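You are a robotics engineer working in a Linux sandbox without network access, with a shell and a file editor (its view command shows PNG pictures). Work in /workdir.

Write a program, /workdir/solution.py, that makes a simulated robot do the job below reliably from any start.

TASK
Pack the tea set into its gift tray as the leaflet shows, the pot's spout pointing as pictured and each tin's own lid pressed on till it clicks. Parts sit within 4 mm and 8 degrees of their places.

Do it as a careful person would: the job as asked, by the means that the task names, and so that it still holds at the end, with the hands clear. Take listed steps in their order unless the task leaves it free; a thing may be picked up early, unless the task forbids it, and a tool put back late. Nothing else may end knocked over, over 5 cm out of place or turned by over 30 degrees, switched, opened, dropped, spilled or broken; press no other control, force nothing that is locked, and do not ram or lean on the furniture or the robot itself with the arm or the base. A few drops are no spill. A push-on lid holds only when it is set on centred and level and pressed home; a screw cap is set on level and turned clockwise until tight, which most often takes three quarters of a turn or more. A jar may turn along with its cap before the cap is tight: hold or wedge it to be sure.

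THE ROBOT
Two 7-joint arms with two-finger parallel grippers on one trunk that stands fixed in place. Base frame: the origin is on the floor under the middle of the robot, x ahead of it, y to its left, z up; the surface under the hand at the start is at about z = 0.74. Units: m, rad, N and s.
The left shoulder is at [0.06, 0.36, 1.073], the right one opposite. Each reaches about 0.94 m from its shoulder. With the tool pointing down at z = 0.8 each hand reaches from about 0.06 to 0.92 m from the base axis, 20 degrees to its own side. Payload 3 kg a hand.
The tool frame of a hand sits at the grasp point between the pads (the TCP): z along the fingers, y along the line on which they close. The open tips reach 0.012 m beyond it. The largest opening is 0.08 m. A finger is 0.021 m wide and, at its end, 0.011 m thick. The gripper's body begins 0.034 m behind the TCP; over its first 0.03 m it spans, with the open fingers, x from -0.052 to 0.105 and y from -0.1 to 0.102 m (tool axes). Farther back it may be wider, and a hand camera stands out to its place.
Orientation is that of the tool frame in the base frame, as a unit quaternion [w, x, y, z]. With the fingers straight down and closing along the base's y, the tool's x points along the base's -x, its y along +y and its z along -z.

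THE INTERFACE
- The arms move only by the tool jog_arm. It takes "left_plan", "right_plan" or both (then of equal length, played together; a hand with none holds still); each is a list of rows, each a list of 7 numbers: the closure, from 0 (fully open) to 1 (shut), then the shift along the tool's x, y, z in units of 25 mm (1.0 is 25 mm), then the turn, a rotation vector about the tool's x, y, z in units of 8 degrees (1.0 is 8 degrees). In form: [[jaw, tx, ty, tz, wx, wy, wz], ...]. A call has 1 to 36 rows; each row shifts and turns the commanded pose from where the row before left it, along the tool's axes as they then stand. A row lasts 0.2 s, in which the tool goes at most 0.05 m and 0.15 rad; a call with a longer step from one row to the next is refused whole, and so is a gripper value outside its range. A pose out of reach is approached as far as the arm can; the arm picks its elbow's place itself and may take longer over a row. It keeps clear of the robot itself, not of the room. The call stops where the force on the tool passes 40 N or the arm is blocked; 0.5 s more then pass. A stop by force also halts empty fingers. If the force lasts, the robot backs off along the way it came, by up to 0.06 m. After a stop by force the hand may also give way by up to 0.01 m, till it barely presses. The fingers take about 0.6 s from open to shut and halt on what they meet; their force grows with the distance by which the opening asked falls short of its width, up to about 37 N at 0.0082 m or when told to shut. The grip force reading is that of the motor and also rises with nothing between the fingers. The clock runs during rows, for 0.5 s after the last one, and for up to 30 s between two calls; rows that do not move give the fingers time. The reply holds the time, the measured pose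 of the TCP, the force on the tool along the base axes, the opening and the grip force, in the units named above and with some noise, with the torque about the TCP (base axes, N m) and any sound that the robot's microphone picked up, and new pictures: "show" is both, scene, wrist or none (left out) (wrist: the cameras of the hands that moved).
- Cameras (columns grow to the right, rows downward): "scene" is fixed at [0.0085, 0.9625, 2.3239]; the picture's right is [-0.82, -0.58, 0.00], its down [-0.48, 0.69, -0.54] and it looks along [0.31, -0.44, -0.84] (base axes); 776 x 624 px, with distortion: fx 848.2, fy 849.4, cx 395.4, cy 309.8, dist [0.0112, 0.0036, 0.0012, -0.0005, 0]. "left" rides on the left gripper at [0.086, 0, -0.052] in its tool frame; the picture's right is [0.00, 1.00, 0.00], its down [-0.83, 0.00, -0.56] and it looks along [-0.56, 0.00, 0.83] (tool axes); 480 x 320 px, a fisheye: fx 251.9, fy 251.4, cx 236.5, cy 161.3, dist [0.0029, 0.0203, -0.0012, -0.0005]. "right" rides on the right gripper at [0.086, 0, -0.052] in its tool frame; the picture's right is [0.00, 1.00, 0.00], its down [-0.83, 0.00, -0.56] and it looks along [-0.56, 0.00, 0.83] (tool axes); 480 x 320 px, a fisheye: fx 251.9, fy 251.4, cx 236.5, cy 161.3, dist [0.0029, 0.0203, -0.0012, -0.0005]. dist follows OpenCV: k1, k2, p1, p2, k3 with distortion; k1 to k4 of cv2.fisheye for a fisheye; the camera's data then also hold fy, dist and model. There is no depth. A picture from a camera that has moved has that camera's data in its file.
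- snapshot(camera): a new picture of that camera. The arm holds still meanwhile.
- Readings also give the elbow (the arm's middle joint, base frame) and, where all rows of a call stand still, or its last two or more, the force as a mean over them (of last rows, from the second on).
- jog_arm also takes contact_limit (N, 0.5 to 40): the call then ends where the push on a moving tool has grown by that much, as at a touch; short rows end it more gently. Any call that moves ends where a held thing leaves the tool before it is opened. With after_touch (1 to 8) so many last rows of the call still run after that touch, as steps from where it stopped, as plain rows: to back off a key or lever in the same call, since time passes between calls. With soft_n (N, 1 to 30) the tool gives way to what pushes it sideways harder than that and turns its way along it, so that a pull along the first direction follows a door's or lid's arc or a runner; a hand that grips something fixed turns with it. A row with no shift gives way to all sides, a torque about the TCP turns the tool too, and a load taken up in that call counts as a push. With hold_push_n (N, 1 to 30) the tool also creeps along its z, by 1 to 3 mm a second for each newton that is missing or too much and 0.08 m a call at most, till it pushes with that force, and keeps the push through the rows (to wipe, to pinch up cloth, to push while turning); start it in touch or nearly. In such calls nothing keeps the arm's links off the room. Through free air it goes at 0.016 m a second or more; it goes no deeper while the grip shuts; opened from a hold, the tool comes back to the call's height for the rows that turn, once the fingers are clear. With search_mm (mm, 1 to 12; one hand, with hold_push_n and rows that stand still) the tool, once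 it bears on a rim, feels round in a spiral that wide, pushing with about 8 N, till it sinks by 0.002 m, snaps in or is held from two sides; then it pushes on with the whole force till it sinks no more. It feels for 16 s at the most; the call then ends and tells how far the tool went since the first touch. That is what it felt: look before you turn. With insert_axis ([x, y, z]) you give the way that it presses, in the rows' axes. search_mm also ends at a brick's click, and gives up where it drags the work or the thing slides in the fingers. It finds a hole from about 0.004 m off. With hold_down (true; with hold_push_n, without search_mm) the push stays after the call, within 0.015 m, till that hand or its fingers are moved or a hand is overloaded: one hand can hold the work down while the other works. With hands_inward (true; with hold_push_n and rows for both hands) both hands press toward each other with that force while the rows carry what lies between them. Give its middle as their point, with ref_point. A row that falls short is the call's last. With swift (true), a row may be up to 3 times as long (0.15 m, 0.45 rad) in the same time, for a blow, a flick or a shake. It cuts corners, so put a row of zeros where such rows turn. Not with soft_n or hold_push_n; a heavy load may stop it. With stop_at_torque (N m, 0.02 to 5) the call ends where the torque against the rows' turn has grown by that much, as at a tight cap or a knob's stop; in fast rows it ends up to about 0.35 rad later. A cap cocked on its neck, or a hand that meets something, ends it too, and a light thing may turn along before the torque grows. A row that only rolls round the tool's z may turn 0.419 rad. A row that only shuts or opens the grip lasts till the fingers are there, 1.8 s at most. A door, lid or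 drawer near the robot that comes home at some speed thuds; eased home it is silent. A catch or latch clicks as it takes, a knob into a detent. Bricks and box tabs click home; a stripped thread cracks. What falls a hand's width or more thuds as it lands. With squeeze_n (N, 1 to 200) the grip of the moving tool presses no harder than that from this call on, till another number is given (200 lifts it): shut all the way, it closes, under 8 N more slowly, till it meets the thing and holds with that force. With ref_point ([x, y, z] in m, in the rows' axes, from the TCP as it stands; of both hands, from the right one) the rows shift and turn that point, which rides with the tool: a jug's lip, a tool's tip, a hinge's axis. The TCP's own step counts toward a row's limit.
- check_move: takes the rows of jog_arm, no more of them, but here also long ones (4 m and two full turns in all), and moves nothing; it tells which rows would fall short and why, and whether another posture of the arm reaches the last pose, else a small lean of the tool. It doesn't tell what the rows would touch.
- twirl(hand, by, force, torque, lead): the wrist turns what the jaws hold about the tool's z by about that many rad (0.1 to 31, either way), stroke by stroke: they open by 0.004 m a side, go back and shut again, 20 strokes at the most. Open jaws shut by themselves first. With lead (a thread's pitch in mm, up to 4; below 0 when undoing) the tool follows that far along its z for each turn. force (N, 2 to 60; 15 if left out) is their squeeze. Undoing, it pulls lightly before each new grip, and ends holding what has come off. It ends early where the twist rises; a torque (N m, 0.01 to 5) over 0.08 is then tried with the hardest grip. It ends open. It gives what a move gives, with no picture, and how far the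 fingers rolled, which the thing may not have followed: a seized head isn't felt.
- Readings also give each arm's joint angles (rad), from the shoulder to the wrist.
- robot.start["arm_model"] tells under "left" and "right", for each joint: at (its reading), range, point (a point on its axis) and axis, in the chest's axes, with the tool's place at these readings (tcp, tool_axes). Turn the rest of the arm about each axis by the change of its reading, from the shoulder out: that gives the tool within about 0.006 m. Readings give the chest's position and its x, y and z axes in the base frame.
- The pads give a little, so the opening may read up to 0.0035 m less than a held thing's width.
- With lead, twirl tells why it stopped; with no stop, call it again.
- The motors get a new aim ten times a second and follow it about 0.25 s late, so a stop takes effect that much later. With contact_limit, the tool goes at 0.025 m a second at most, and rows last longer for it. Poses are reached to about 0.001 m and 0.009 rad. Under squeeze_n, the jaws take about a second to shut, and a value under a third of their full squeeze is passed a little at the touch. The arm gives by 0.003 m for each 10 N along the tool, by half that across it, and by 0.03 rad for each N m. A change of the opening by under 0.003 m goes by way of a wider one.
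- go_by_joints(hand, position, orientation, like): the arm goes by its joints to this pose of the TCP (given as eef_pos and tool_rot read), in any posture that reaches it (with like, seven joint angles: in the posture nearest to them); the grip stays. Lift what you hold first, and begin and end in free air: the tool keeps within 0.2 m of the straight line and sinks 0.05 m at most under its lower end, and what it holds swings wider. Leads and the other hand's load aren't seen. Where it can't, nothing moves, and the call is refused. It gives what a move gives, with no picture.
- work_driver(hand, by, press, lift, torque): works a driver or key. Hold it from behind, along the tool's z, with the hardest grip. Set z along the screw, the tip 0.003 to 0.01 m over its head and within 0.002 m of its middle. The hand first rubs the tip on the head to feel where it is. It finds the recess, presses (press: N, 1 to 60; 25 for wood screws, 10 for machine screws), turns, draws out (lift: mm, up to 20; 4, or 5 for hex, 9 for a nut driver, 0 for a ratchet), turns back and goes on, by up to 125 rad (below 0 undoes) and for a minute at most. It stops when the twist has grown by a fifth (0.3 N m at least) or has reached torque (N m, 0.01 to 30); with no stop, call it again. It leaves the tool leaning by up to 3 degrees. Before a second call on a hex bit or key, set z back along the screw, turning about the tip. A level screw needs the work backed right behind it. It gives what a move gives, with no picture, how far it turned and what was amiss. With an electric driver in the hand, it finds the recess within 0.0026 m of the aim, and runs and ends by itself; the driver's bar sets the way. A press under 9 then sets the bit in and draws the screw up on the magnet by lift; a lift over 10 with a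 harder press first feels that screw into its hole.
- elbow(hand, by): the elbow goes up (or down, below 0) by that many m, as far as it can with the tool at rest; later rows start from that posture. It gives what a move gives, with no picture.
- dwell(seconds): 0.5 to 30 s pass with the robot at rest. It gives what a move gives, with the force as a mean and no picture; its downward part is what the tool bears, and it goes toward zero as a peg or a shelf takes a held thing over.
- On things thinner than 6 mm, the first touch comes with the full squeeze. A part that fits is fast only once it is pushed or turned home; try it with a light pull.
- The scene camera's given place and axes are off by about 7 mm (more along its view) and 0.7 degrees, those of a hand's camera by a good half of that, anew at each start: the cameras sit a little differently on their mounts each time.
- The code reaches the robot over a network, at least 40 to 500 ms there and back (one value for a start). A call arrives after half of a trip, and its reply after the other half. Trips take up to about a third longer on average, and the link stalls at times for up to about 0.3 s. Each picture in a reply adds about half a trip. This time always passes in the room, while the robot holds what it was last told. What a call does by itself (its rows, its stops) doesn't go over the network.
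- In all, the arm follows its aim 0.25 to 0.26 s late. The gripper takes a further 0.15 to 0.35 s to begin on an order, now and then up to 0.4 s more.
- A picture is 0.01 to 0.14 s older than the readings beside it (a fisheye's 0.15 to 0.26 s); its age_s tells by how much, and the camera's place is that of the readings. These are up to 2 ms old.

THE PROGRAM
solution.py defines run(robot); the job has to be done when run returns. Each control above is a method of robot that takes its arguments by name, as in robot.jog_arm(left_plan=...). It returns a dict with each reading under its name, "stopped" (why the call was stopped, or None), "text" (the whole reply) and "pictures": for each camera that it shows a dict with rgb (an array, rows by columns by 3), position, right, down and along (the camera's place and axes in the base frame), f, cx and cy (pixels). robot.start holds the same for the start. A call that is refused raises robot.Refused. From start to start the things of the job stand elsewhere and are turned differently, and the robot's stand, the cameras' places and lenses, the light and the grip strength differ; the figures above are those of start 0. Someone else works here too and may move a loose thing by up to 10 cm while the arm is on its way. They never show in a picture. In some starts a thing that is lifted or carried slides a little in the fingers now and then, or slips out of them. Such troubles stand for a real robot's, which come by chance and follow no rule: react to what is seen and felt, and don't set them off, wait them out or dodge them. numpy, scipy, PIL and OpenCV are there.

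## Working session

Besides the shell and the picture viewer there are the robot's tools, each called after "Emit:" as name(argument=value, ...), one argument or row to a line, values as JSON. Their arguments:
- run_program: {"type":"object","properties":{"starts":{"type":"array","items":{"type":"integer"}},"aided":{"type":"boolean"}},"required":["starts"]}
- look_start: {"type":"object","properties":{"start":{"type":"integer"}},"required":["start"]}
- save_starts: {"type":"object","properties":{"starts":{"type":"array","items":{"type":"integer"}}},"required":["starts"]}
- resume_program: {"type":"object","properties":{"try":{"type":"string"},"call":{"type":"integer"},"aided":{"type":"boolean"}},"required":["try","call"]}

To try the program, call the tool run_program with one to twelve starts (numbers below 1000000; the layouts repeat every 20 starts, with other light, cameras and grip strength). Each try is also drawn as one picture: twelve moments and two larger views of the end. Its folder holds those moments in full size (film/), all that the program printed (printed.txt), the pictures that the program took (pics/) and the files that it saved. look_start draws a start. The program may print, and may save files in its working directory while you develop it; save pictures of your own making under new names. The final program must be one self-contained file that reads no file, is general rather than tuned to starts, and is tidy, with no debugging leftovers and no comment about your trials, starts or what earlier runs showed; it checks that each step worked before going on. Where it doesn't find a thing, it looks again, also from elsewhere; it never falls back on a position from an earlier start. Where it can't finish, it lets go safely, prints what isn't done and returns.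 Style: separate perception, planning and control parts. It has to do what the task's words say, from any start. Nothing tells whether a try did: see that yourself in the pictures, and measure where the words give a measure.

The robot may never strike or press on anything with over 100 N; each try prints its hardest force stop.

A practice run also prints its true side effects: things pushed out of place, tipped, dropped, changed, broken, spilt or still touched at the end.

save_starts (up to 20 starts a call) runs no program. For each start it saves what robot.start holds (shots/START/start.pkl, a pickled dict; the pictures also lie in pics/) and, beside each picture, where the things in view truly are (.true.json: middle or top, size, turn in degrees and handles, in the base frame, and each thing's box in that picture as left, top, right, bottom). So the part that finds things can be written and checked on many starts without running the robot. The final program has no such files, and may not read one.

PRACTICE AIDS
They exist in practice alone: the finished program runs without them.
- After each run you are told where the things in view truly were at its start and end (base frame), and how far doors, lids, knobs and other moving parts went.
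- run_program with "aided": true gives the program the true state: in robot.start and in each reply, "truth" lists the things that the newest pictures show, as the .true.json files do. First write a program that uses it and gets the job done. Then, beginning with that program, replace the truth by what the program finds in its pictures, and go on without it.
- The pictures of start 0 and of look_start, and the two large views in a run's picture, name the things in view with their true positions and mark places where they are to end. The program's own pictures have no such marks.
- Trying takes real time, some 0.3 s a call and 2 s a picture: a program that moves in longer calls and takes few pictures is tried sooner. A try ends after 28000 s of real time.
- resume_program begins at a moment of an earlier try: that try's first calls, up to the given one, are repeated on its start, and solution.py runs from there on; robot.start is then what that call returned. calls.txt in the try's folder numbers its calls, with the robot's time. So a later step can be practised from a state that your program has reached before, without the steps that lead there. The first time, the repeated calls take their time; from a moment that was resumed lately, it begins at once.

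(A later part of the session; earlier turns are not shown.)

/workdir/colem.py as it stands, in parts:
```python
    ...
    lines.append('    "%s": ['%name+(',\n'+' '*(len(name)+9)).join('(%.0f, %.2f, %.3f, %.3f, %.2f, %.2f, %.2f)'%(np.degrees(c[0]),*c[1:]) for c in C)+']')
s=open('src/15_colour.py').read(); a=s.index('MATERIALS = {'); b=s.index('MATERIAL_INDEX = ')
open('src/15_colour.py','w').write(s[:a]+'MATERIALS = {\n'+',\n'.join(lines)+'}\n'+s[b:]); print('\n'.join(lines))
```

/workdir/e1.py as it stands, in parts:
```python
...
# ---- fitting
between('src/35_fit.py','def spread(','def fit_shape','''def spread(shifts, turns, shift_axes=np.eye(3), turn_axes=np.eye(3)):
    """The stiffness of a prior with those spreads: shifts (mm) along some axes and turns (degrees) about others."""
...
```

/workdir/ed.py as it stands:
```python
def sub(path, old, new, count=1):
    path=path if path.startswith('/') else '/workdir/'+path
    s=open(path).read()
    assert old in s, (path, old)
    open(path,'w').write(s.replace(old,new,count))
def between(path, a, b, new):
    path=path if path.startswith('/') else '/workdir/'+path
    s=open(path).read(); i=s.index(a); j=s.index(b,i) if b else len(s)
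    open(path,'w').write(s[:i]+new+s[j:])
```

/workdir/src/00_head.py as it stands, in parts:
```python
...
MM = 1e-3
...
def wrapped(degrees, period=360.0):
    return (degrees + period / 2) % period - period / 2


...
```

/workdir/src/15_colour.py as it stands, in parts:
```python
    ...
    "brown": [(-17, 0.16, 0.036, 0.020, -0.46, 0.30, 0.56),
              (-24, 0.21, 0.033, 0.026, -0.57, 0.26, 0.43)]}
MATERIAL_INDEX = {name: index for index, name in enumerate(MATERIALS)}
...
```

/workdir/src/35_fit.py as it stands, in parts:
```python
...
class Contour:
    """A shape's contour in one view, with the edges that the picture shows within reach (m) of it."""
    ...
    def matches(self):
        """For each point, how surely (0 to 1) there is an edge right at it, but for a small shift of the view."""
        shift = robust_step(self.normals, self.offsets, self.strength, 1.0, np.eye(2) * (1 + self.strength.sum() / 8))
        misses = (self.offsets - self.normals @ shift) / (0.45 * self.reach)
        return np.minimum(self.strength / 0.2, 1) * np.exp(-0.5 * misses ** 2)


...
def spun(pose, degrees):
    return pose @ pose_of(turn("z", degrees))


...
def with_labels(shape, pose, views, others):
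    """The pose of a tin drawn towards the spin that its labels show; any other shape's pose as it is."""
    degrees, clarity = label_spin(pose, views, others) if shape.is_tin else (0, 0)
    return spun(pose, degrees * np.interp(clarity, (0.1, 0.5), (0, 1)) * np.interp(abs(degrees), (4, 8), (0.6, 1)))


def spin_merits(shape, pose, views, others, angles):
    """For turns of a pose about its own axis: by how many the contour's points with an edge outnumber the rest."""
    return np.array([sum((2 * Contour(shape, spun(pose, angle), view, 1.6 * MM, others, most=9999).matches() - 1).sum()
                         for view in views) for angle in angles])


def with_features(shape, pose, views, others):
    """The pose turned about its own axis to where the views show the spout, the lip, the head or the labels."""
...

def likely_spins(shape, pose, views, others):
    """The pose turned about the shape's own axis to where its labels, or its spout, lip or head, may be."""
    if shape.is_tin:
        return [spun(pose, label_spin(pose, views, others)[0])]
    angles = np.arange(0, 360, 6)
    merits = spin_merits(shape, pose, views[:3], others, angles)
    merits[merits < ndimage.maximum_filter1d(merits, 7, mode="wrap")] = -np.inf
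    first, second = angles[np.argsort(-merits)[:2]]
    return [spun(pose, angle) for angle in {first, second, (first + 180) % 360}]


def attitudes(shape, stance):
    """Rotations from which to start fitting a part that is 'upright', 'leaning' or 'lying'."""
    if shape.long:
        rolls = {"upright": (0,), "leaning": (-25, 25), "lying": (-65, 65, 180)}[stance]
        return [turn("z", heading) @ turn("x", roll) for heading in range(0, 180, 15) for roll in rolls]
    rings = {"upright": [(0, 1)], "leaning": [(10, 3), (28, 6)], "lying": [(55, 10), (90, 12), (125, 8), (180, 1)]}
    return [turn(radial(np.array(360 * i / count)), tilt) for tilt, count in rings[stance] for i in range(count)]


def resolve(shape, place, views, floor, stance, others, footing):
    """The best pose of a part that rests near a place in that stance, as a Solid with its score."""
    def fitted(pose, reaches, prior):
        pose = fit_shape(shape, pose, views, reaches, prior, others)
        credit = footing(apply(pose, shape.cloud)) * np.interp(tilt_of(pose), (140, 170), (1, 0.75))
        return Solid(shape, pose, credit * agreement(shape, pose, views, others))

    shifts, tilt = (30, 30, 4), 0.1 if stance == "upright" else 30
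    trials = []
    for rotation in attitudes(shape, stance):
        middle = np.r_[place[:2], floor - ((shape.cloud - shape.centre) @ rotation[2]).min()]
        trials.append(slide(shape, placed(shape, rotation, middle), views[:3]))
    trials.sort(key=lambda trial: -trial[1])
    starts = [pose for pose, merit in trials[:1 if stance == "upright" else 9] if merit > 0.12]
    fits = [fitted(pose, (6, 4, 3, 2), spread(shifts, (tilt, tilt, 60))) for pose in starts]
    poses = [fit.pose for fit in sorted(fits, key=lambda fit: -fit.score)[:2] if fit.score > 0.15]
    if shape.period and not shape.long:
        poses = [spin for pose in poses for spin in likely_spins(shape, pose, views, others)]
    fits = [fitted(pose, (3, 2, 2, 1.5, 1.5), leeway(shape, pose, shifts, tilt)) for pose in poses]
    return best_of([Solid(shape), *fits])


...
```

```bash
cd /workdir && python - <<'EOF'
from ed import *
sub('src/15_colour.py','''              (-24, 0.21, 0.033, 0.026, -0.57, 0.26, 0.43)]}''','''              (-24, 0.21, 0.033, 0.026, -0.57, 0.26, 0.43),
              (-15, 0.35, 0.040, 0.022, -0.87, 0.19, 0.15),
              (-12, 0.51, 0.055, 0.022, -1.24, 0.14, 0.06)]}''')
between('src/35_fit.py','def likely_spins','def attitudes','')
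between('src/35_fit.py','def spin_merits','def attitudes','''def with_features(shape, pose, views, others, trust=6):
    """The pose turned about its own axis to where the views show the labels, or the spout, the lip or the head.

    A turn's merit is by how many the contour's points on an edge outnumber the rest; 'trust' favours the given spin.
    """
    if not shape.shows_spin or shape.long:
        return with_labels(shape, pose, views, others)
    angles = np.arange(-180, 180, 5)
    merits = trust * np.exp(-0.5 * (angles / 12) ** 2)
    for (i, angle), view in itertools.product(enumerate(angles), views):
        merits[i] += (2 * Contour(shape, spun(pose, angle), view, 1.6 * MM, others, most=9999).matches() - 1).sum()
    aside = wrapped(angles - angles[merits.argmax()])
    weights = np.exp((merits - merits.max()) / 5) * (abs(aside) < 12)
    return spun(pose, angles[merits.argmax()] + np.average(aside, weights=weights))


''')
sub('src/35_fit.py','''    poses = [fit.pose for fit in sorted(fits, key=lambda fit: -fit.score)[:2] if fit.score > 0.15]
    if shape.period and not shape.long:
        poses = [spin for pose in poses for spin in likely_spins(shape, pose, views, others)]
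''','''    poses = [with_features(shape, fit.pose, views, others, trust=0)
             for fit in sorted(fits, key=lambda fit: -fit.score)[:2] if fit.score > 0.15]
''')
EOF
python a86.py 2>/dev/null | cut -c1-200 | awk 'NR%3==0 || /^\(/'; (timeout 500 python a85.py 014 > /tmp/j2.txt 2>&1 &  timeout 500 python a85.py 015 > /tmp/t2.txt 2>&1; wait) ; cat /tmp/j2.txt /tmp/t2.txt | sed 's/ t0\/0//g'
```

```text
223 agree 0.80 edges 0.91 wall hue -15 sat 0.32 br -0.88 share 0.87
226 agree 0.76 edges 0.86 wall hue -11 sat 0.35 br -0.65 share 0.84
230 agree 0.55 edges 0.79 wall hue -11 sat 0.55 br -1.32 share 0.36
236 agree 0.76 edges 0.86 wall hue -12 sat 0.36 br -0.66 share 0.74
311 agree 0.79 edges 0.87 wall hue -16 sat 0.34 br -0.84 share 0.93
315 agree 0.69 edges 0.78 wall hue -17 sat 0.36 br -0.84 share 0.85
315 agree 0.62 edges 0.73 wall hue -15 sat 0.36 br -0.80 share 0.84
318 agree 0.63 edges 0.79 wall hue -14 sat 0.43 br -0.97 share 0.73
('held', 'wall') 929 hue [-22.45 -14.79  -9.65] sat [0.29 0.37 0.55] br [-1.26 -0.84 -0.61] share 0.75 [('brown', 792), ('hollow', 91), ('cream', 21), ('wood', 12)]
('held', 'top') 611 hue [-23.75 -15.12  -5.16] sat [0.18 0.25 0.37] br [-1.83 -1.05 -0.55] share 0.62 [('brown', 400), ('black', 122), ('hollow', 81), ('felt', 8)]
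('held', 'shell') 1808 hue [-27.71 -20.28  -9.16] sat [0.11 0.2  0.3 ] br [-1.3  -0.73 -0.31] share 0.77 [('brown', 1507), ('black', 249), ('hollow', 21), ('board', 15)]
('refit', 'top') 801 hue [-23.97 -13.26  -4.17] sat [0.12 0.21 0.33] br [-1.36 -0.77 -0.36] share 0.73 [('brown', 644), ('black', 92), ('hollow', 37), ('cream', 10)]
('refit', 'shell') 2662 hue [-25.64 -19.15 -11.64] sat [0.15 0.24 0.34] br [-1.04 -0.59 -0.24] share 0.88 [('brown', 2574), ('hollow', 52), ('black', 12), ('felt', 12)]
220 | pot 0.74 d1.9 y-0 | jug 0.46 d1.6 y-4 | tort 0.65 d1.3 y1  EX | jug 0.50 d0.6 y1 (0.51) | pot 0.74 d1.5 y0 (0.80) | jug 0.50 d0.5 y3 (0.50) | tort 0.69 d1.3 y0 (0.71)  HELD | 0.75 d1.2 y-0
221 | pot 0.74 d0.3 y-0 | jug 0.77 d1.2 y-1 | tort 0.62 d0.8 y1  EX | tort 0.71 d0.5 y-1 (0.75) | pot 0.74 d1.2 y-0 (0.81) | jug 0.77 d1.6 y-3 (0.76) | tort 0.72 d0.7 y-1 (0.72)  HELD | 0.60 d1.1 y-0
223 | jug 0.67 d1.0 y1 | tort 0.69 d1.0 y1  EX | pot 0.68 d2.0 t53/52 y-1 (0.70) | pot 0.73 d1.8 t53/52 y-1 (0.76) | jug 0.70 d0.9 y-0 (0.72) | tort 0.75 d0.8 y0 (0.77)  HELD | 0.81 d1.2 t1/0 y-0
224 | pot 0.71 d0.7 y-0 | jug 0.73 d0.7 y1 | tort 0.70 d1.8 y-1  EX | pot 0.72 d0.4 y-0 (0.78) | jug 0.72 d0.7 y0 (0.71) | tort 0.72 d1.2 y-1 (0.73)  HELD | 0.75 d1.2 t0/2 y-0
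225 | pot 0.71 d2.2 y1 | jug 0.72 d1.3 y-3 | tort 0.60 d0.4 y2  EX | tort 0.67 d1.3 y1 (0.65) | pot 0.68 d1.5 y1 (0.73) | jug 0.74 d1.0 y0 (0.75) | tort 0.64 d1.4 y1 (0.68)  HELD | 0.75 d1.1 t1/0 y-0
226 | pot 0.79 d2.5 y1 | jug 0.77 d0.5 y-1 | tort 0.71 d1.0 y-0  EX | pot 0.74 d1.4 y1 (0.76) | jug 0.77 d1.3 y-1 (0.76) | tort 0.74 d1.5 y1 (0.74)  HELD | 0.76 d1.9 y-0
227 | pot 0.74 d1.7 y-0 | jug 0.79 d0.7 y-2 | tort 0.64 d1.7 y-1  EX | tort 0.71 d1.7 y-0 (0.69) | pot 0.70 d1.4 y-0 (0.72) | jug 0.78 d0.9 y-3 (0.77) | tort 0.70 d1.5 y-0 (0.70)  HELD | 0.73 d1.2 t2/1 y-0
228 | pot 0.78 d1.4 y0 | jug 0.69 d0.7 y1 | tort 0.63 d1.3 y1  EX | pot 0.75 d1.0 y-0 (0.77) | jug 0.75 d0.7 y2 (0.74) | tort 0.74 d1.4 y1 (0.71)  HELD | 0.64 d0.6 y0
230 | pot 0.67 d0.5 y1 | jug 0.75 d1.0 y3 | tort 0.65 d1.7 y-1  EX | pot 0.76 d0.8 y0 (0.79) | jug 0.77 d1.5 y0 (0.76) | tort 0.70 d1.7 y1 (0.73)  HELD | 0.55 d1.6 y0
231 | pot 0.73 d1.1 y0 | jug 0.75 d1.9 y-4  EX | tort 0.63 d1.2 t25/25 y1 (0.59) | pot 0.70 d0.9 y0 (0.79) | jug 0.73 d1.8 y1 (0.72) | tort 0.63 d1.3 t26/25 y0 (0.61) | tort 0.73 d1.1 y0 (0.73)  HELD | 0.38 d2.7 t5/13 y-1 | 0.74 d1.4 y1
234 | pot 0.73 d1.1 y1 | jug 0.55 d1.6 y-34 | tort 0.65 d1.4 y1  EX | jug 0.60 d0.7 y-2 (0.59) | jug 0.59 d0.7 y-5 (0.58) | pot 0.72 d0.6 y0 (0.78) | jug 0.61 d0.9 y-2 (0.62) | tort 0.72 d1.5 y-0 (0.70)  HELD | 0.56 d1.5 t1/0 y0
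236 | jug 0.71 d0.4 y1 | tort 0.69 d1.3 y0  EX | pot 0.75 d1.6 t27/26 y1 (0.79) | pot 0.75 d1.5 t27/26 y1 (0.77) | pot 0.67 d1.9 t16/17 y1 (0.73) | jug 0.69 d1.1 y0 (0.71) | tort 0.75 d1.4 y1 (0.73)  HELD | 0.77 d2.0 y-0
301 | pot 0.75 d0.7 y0 | jug 0.75 d0.3 y-3 | tort 0.63 d0.8 y0  EX | tort 0.72 d1.4 y-1 (0.74) | pot 0.74 d1.1 y0 (0.79) | jug 0.78 d1.2 y-2 (0.78) | tort 0.72 d1.3 y-0 (0.75)  HELD | 0.66 d0.6 t0/1 y1
302 | pot 0.71 d1.7 y0 | jug 0.77 d1.6 y18 | tort 0.00 ?  EX | tort 0.73 d2.0 y-1 (0.76) | pot 0.71 d1.1 y-0 (0.77) | jug 0.74 d1.4 y-0 (0.77) | tort 0.72 d1.8 y1 (0.75) | tort 0.71 d2.0 y2 (0.74)  HELD | 0.46 d1.1 t0/1 y1
309 | pot 0.72 d1.7 y1 | jug 0.75 d0.6 y1 | tort 0.68 d1.0 y1  EX | pot 0.76 d0.7 y0 (0.81) | jug 0.81 d0.6 y0 (0.81) | tort 0.74 d1.0 y1 (0.71) | tort 0.74 d0.4 y-0 (0.68) | tort 0.73 d0.3 y0 (0.67)  HELD | 0.58 d1.1 y-11 | 0.65 d1.1 t21/21 y-2 | 0.65 d1.3 y-3 | 0.64 d1.3 t21/21 y-12 | 0.59 d1.7 y-7 | 0.69 d1.7 t21/21 y-2
310 | pot 0.67 d1.1 y0 | jug 0.76 d1.3 y3 | tort 0.65 d0.4 y1  EX | pot 0.74 d0.4 y1 (0.79) | jug 0.75 d1.1 y1 (0.78) | tort 0.67 d1.0 y1 (0.70)  HELD | 0.70 d2.0 y-11
311 | pot 0.75 d1.4 y0 | jug 0.77 d1.8 y4  EX | tort 0.64 d0.8 t26/25 y0 (0.60) | pot 0.71 d1.0 y1 (0.77) | jug 0.70 d1.3 y-0 (0.71) | tort 0.65 d0.8 t25/25 y0 (0.63) | tort 0.68 d1.2 y-1 (0.66)  HELD | 0.43 d1.8 t0/11 y-10 | 0.75 d1.9 y-0
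312 | pot 0.73 d1.7 y1 | jug 0.64 d0.9 y-1 | tort 0.67 d2.1 y1  EX | jug 0.63 d1.5 y-2 (0.66) | pot 0.76 d1.0 y1 (0.80) | jug 0.63 d1.3 y-2 (0.66) | tort 0.71 d2.0 y1 (0.76) | tort 0.66 d1.2 y-1 (0.55) | tort 0.68 d0.9 y-1 (0.55)  HELD | 0.59 d1.8 t0/3 y-3 | 0.54 d2.0 t1/5 y-2 | 0.57 d1.8 t0/4 y-2 | 0.42 d0.2 t1/1 y2
313 | pot 0.72 d2.2 y1 | jug 0.66 d1.2 y39 | tort 0.68 d1.1 y0  EX | jug 0.60 d1.8 y1 (0.64) | pot 0.73 d0.6 y0 (0.82) | jug 0.60 d1.7 y1 (0.64) | jug 0.73 d0.7 y1 (0.73) | tort 0.67 d1.0 y1 (0.67)  HELD | 0.66 d0.7 t1/5 y1 | 0.65 d0.9 t1/5 y1 | 0.64 d1.7 t1/5 y1
315 | pot 0.69 d2.3 y1 | jug 0.77 d2.2 y-1 | tort 0.68 d1.2 y0  EX | pot 0.72 d2.0 y0 (0.76) | jug 0.76 d1.6 y1 (0.76) | jug 0.76 d1.0 t80/80 y-0 (0.75) | jug 0.78 d1.1 t80/80 y-0 (0.76) | jug 0.77 d1.2 y3 (0.78) | tort 0.75 d0.5 y0 (0.73)  HELD | 0.73 d2.0 t0/1 y-1 | 0.74 d2.9 t2/4 y-1 | 0.73 d2.2 t1/3 y-1 | 0.73 d2.9 t1/3 y-2 | 0.71 d2.0 t2/5 y-4 | 0.66 d3.2 t4/1 y-5 | 0.70 d3.0 t2/5 y-5 | 0.68 d2.5 t2/5 y-3 | 0.63 d1.3 t7/8 y-4 | 0.59 d3.2 t6/1 y-4 | 0.60 d1.8 t6/7 y-4
316 | jug 0.72 d0.9 y0 | tort 0.68 d0.7 y1  EX | pot 0.74 d1.4 t27/26 y0 (0.76) | pot 0.77 d1.4 t27/26 y0 (0.78) | pot 0.73 d1.5 t27/27 y1 (0.76) | jug 0.74 d1.3 y-0 (0.72) | tort 0.72 d1.2 y1 (0.71)  HELD | 0.80 d0.9 t1/0 y-1
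317 | pot 0.78 d1.0 y0 | jug 0.78 d1.9 y3 | tort 0.54 d0.9 y-0  EX | tort 0.67 d1.0 y1 (0.64) | pot 0.71 d1.2 y-0 (0.76) | jug 0.80 d1.5 y-1 (0.80) | tort 0.70 d1.3 y1 (0.70)  HELD | 0.75 d0.3 y-0
318 | pot 0.71 d1.5 y-0 | jug 0.80 d1.4 y-0  EX | tort 0.67 d0.8 t26/26 y-1 (0.65) | pot 0.73 d0.7 y1 (0.76) | pot 0.68 d1.8 y1 (0.69) | jug 0.81 d1.6 y2 (0.83) | tort 0.65 d1.3 t24/25 y1 (0.63) | tort 0.72 d2.2 y-0 (0.66)  HELD | 0.48 d2.5 t1/14 y6 | 0.64 d2.1 t1/1 y-2
319 | pot 0.72 d0.8 y-0 | jug 0.67 d1.3 y1 | tort 0.64 d1.1 y-1  EX | pot 0.71 d0.9 y-1 (0.75) | jug 0.65 d1.1 y-0 (0.64) | tort 0.66 d0.5 y0 (0.64) | tort 0.67 d2.1 y-0 (0.60)  HELD | 0.66 d2.3 t0/1 y-5 | 0.72 d0.6 t1/1 y0
```

```bash
cd /workdir && ls && cp -r src src_bak7 && ./build.sh dev && wc -l solution.py src/* && cat build.sh
```

```text
a1.py
a10.py
a11.py
a12.py
a13.py
a14.py
a15.py
a16.py
a17.py
a18.py
a19.py
a2.py
a20.py
a21.py
a22.py
a23.py
a24.py
a25.py
a26.py
a27.py
a28.py
a29.py
a3.py
a30.py
a31.py
a32.py
a33.py
a34.py
a35.py
a36.py
a37.py
a4.py
a40.py
a41.py
a42.py
a43.py
a44.py
a45.py
a46.py
a5.py
a50.py
a51.py
a52.py
a53.py
a54.py
a55.py
a56.py
a57.py
a58.py
a59.py
a6.py
a60.py
a61.py
a62.py
a63.py
a64.py
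a7.py
a70.py
a71.py
a72.py
a73.py
a74.py
a75.py
a76.py
a77.py
a78.py
a79.py
a8.py
a80.py
a81.py
a82.py
a83.py
a84.py
a85.py
a86.py
a9.py
build.sh
cache
cal13.pkl
cal_dev.py
col1.py
col2.py
col3.py
coldata.py
colem.py
collect_tail.py
ctl_explore.py
dev.py
dev_tail.py
e1.py
e2.py
e3.py
e4.py
e5.py
e6.py
e7.py
ed.py
ev1.py
ev2.py
final.py
geo.py
lib.py
montage.py
o1.txt
o2.txt
pics
prof.py
recal.py
rl.py
runs
sh1.py
sh2.py
shape_dev.py
shots
solution.py
src
src_bak1
src_bak2
src_bak3
src_bak4
src_bak5
src_bak6
start0
t1.py
t10.py
t11.py
t12.py
t2.py
t3.py
t4.py
t5.py
t6.py
t7.py
t8.py
t9.py
v
2607 solution.py
  2607 solution.py
    88 src/00_head.py
    74 src/15_colour.py
   178 src/20_shapes.py
    74 src/25_set.py
   178 src/30_view.py
   138 src/33_tray.py
   290 src/35_fit.py
    42 src/37_leaflet.py
   277 src/40_scene.py
   112 src/50_kin.py
    72 src/52_room.py
   242 src/55_moves.py
   256 src/70_arm.py
   167 src/80_scout.py
   280 src/85_job.py
  5075 total
#!/bin/bash
# build.sh [dev]  -> solution.py
cd /workdir; cat src/*.py > solution.py; [ "$1" = dev ] && cat dev_tail.py >> solution.py; [ -n "$2" ] && cat $2 >> solution.py
python -c "exec(open('/workdir/solution.py').read(),{'__name__':'s'})" && wc -l solution.py
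```

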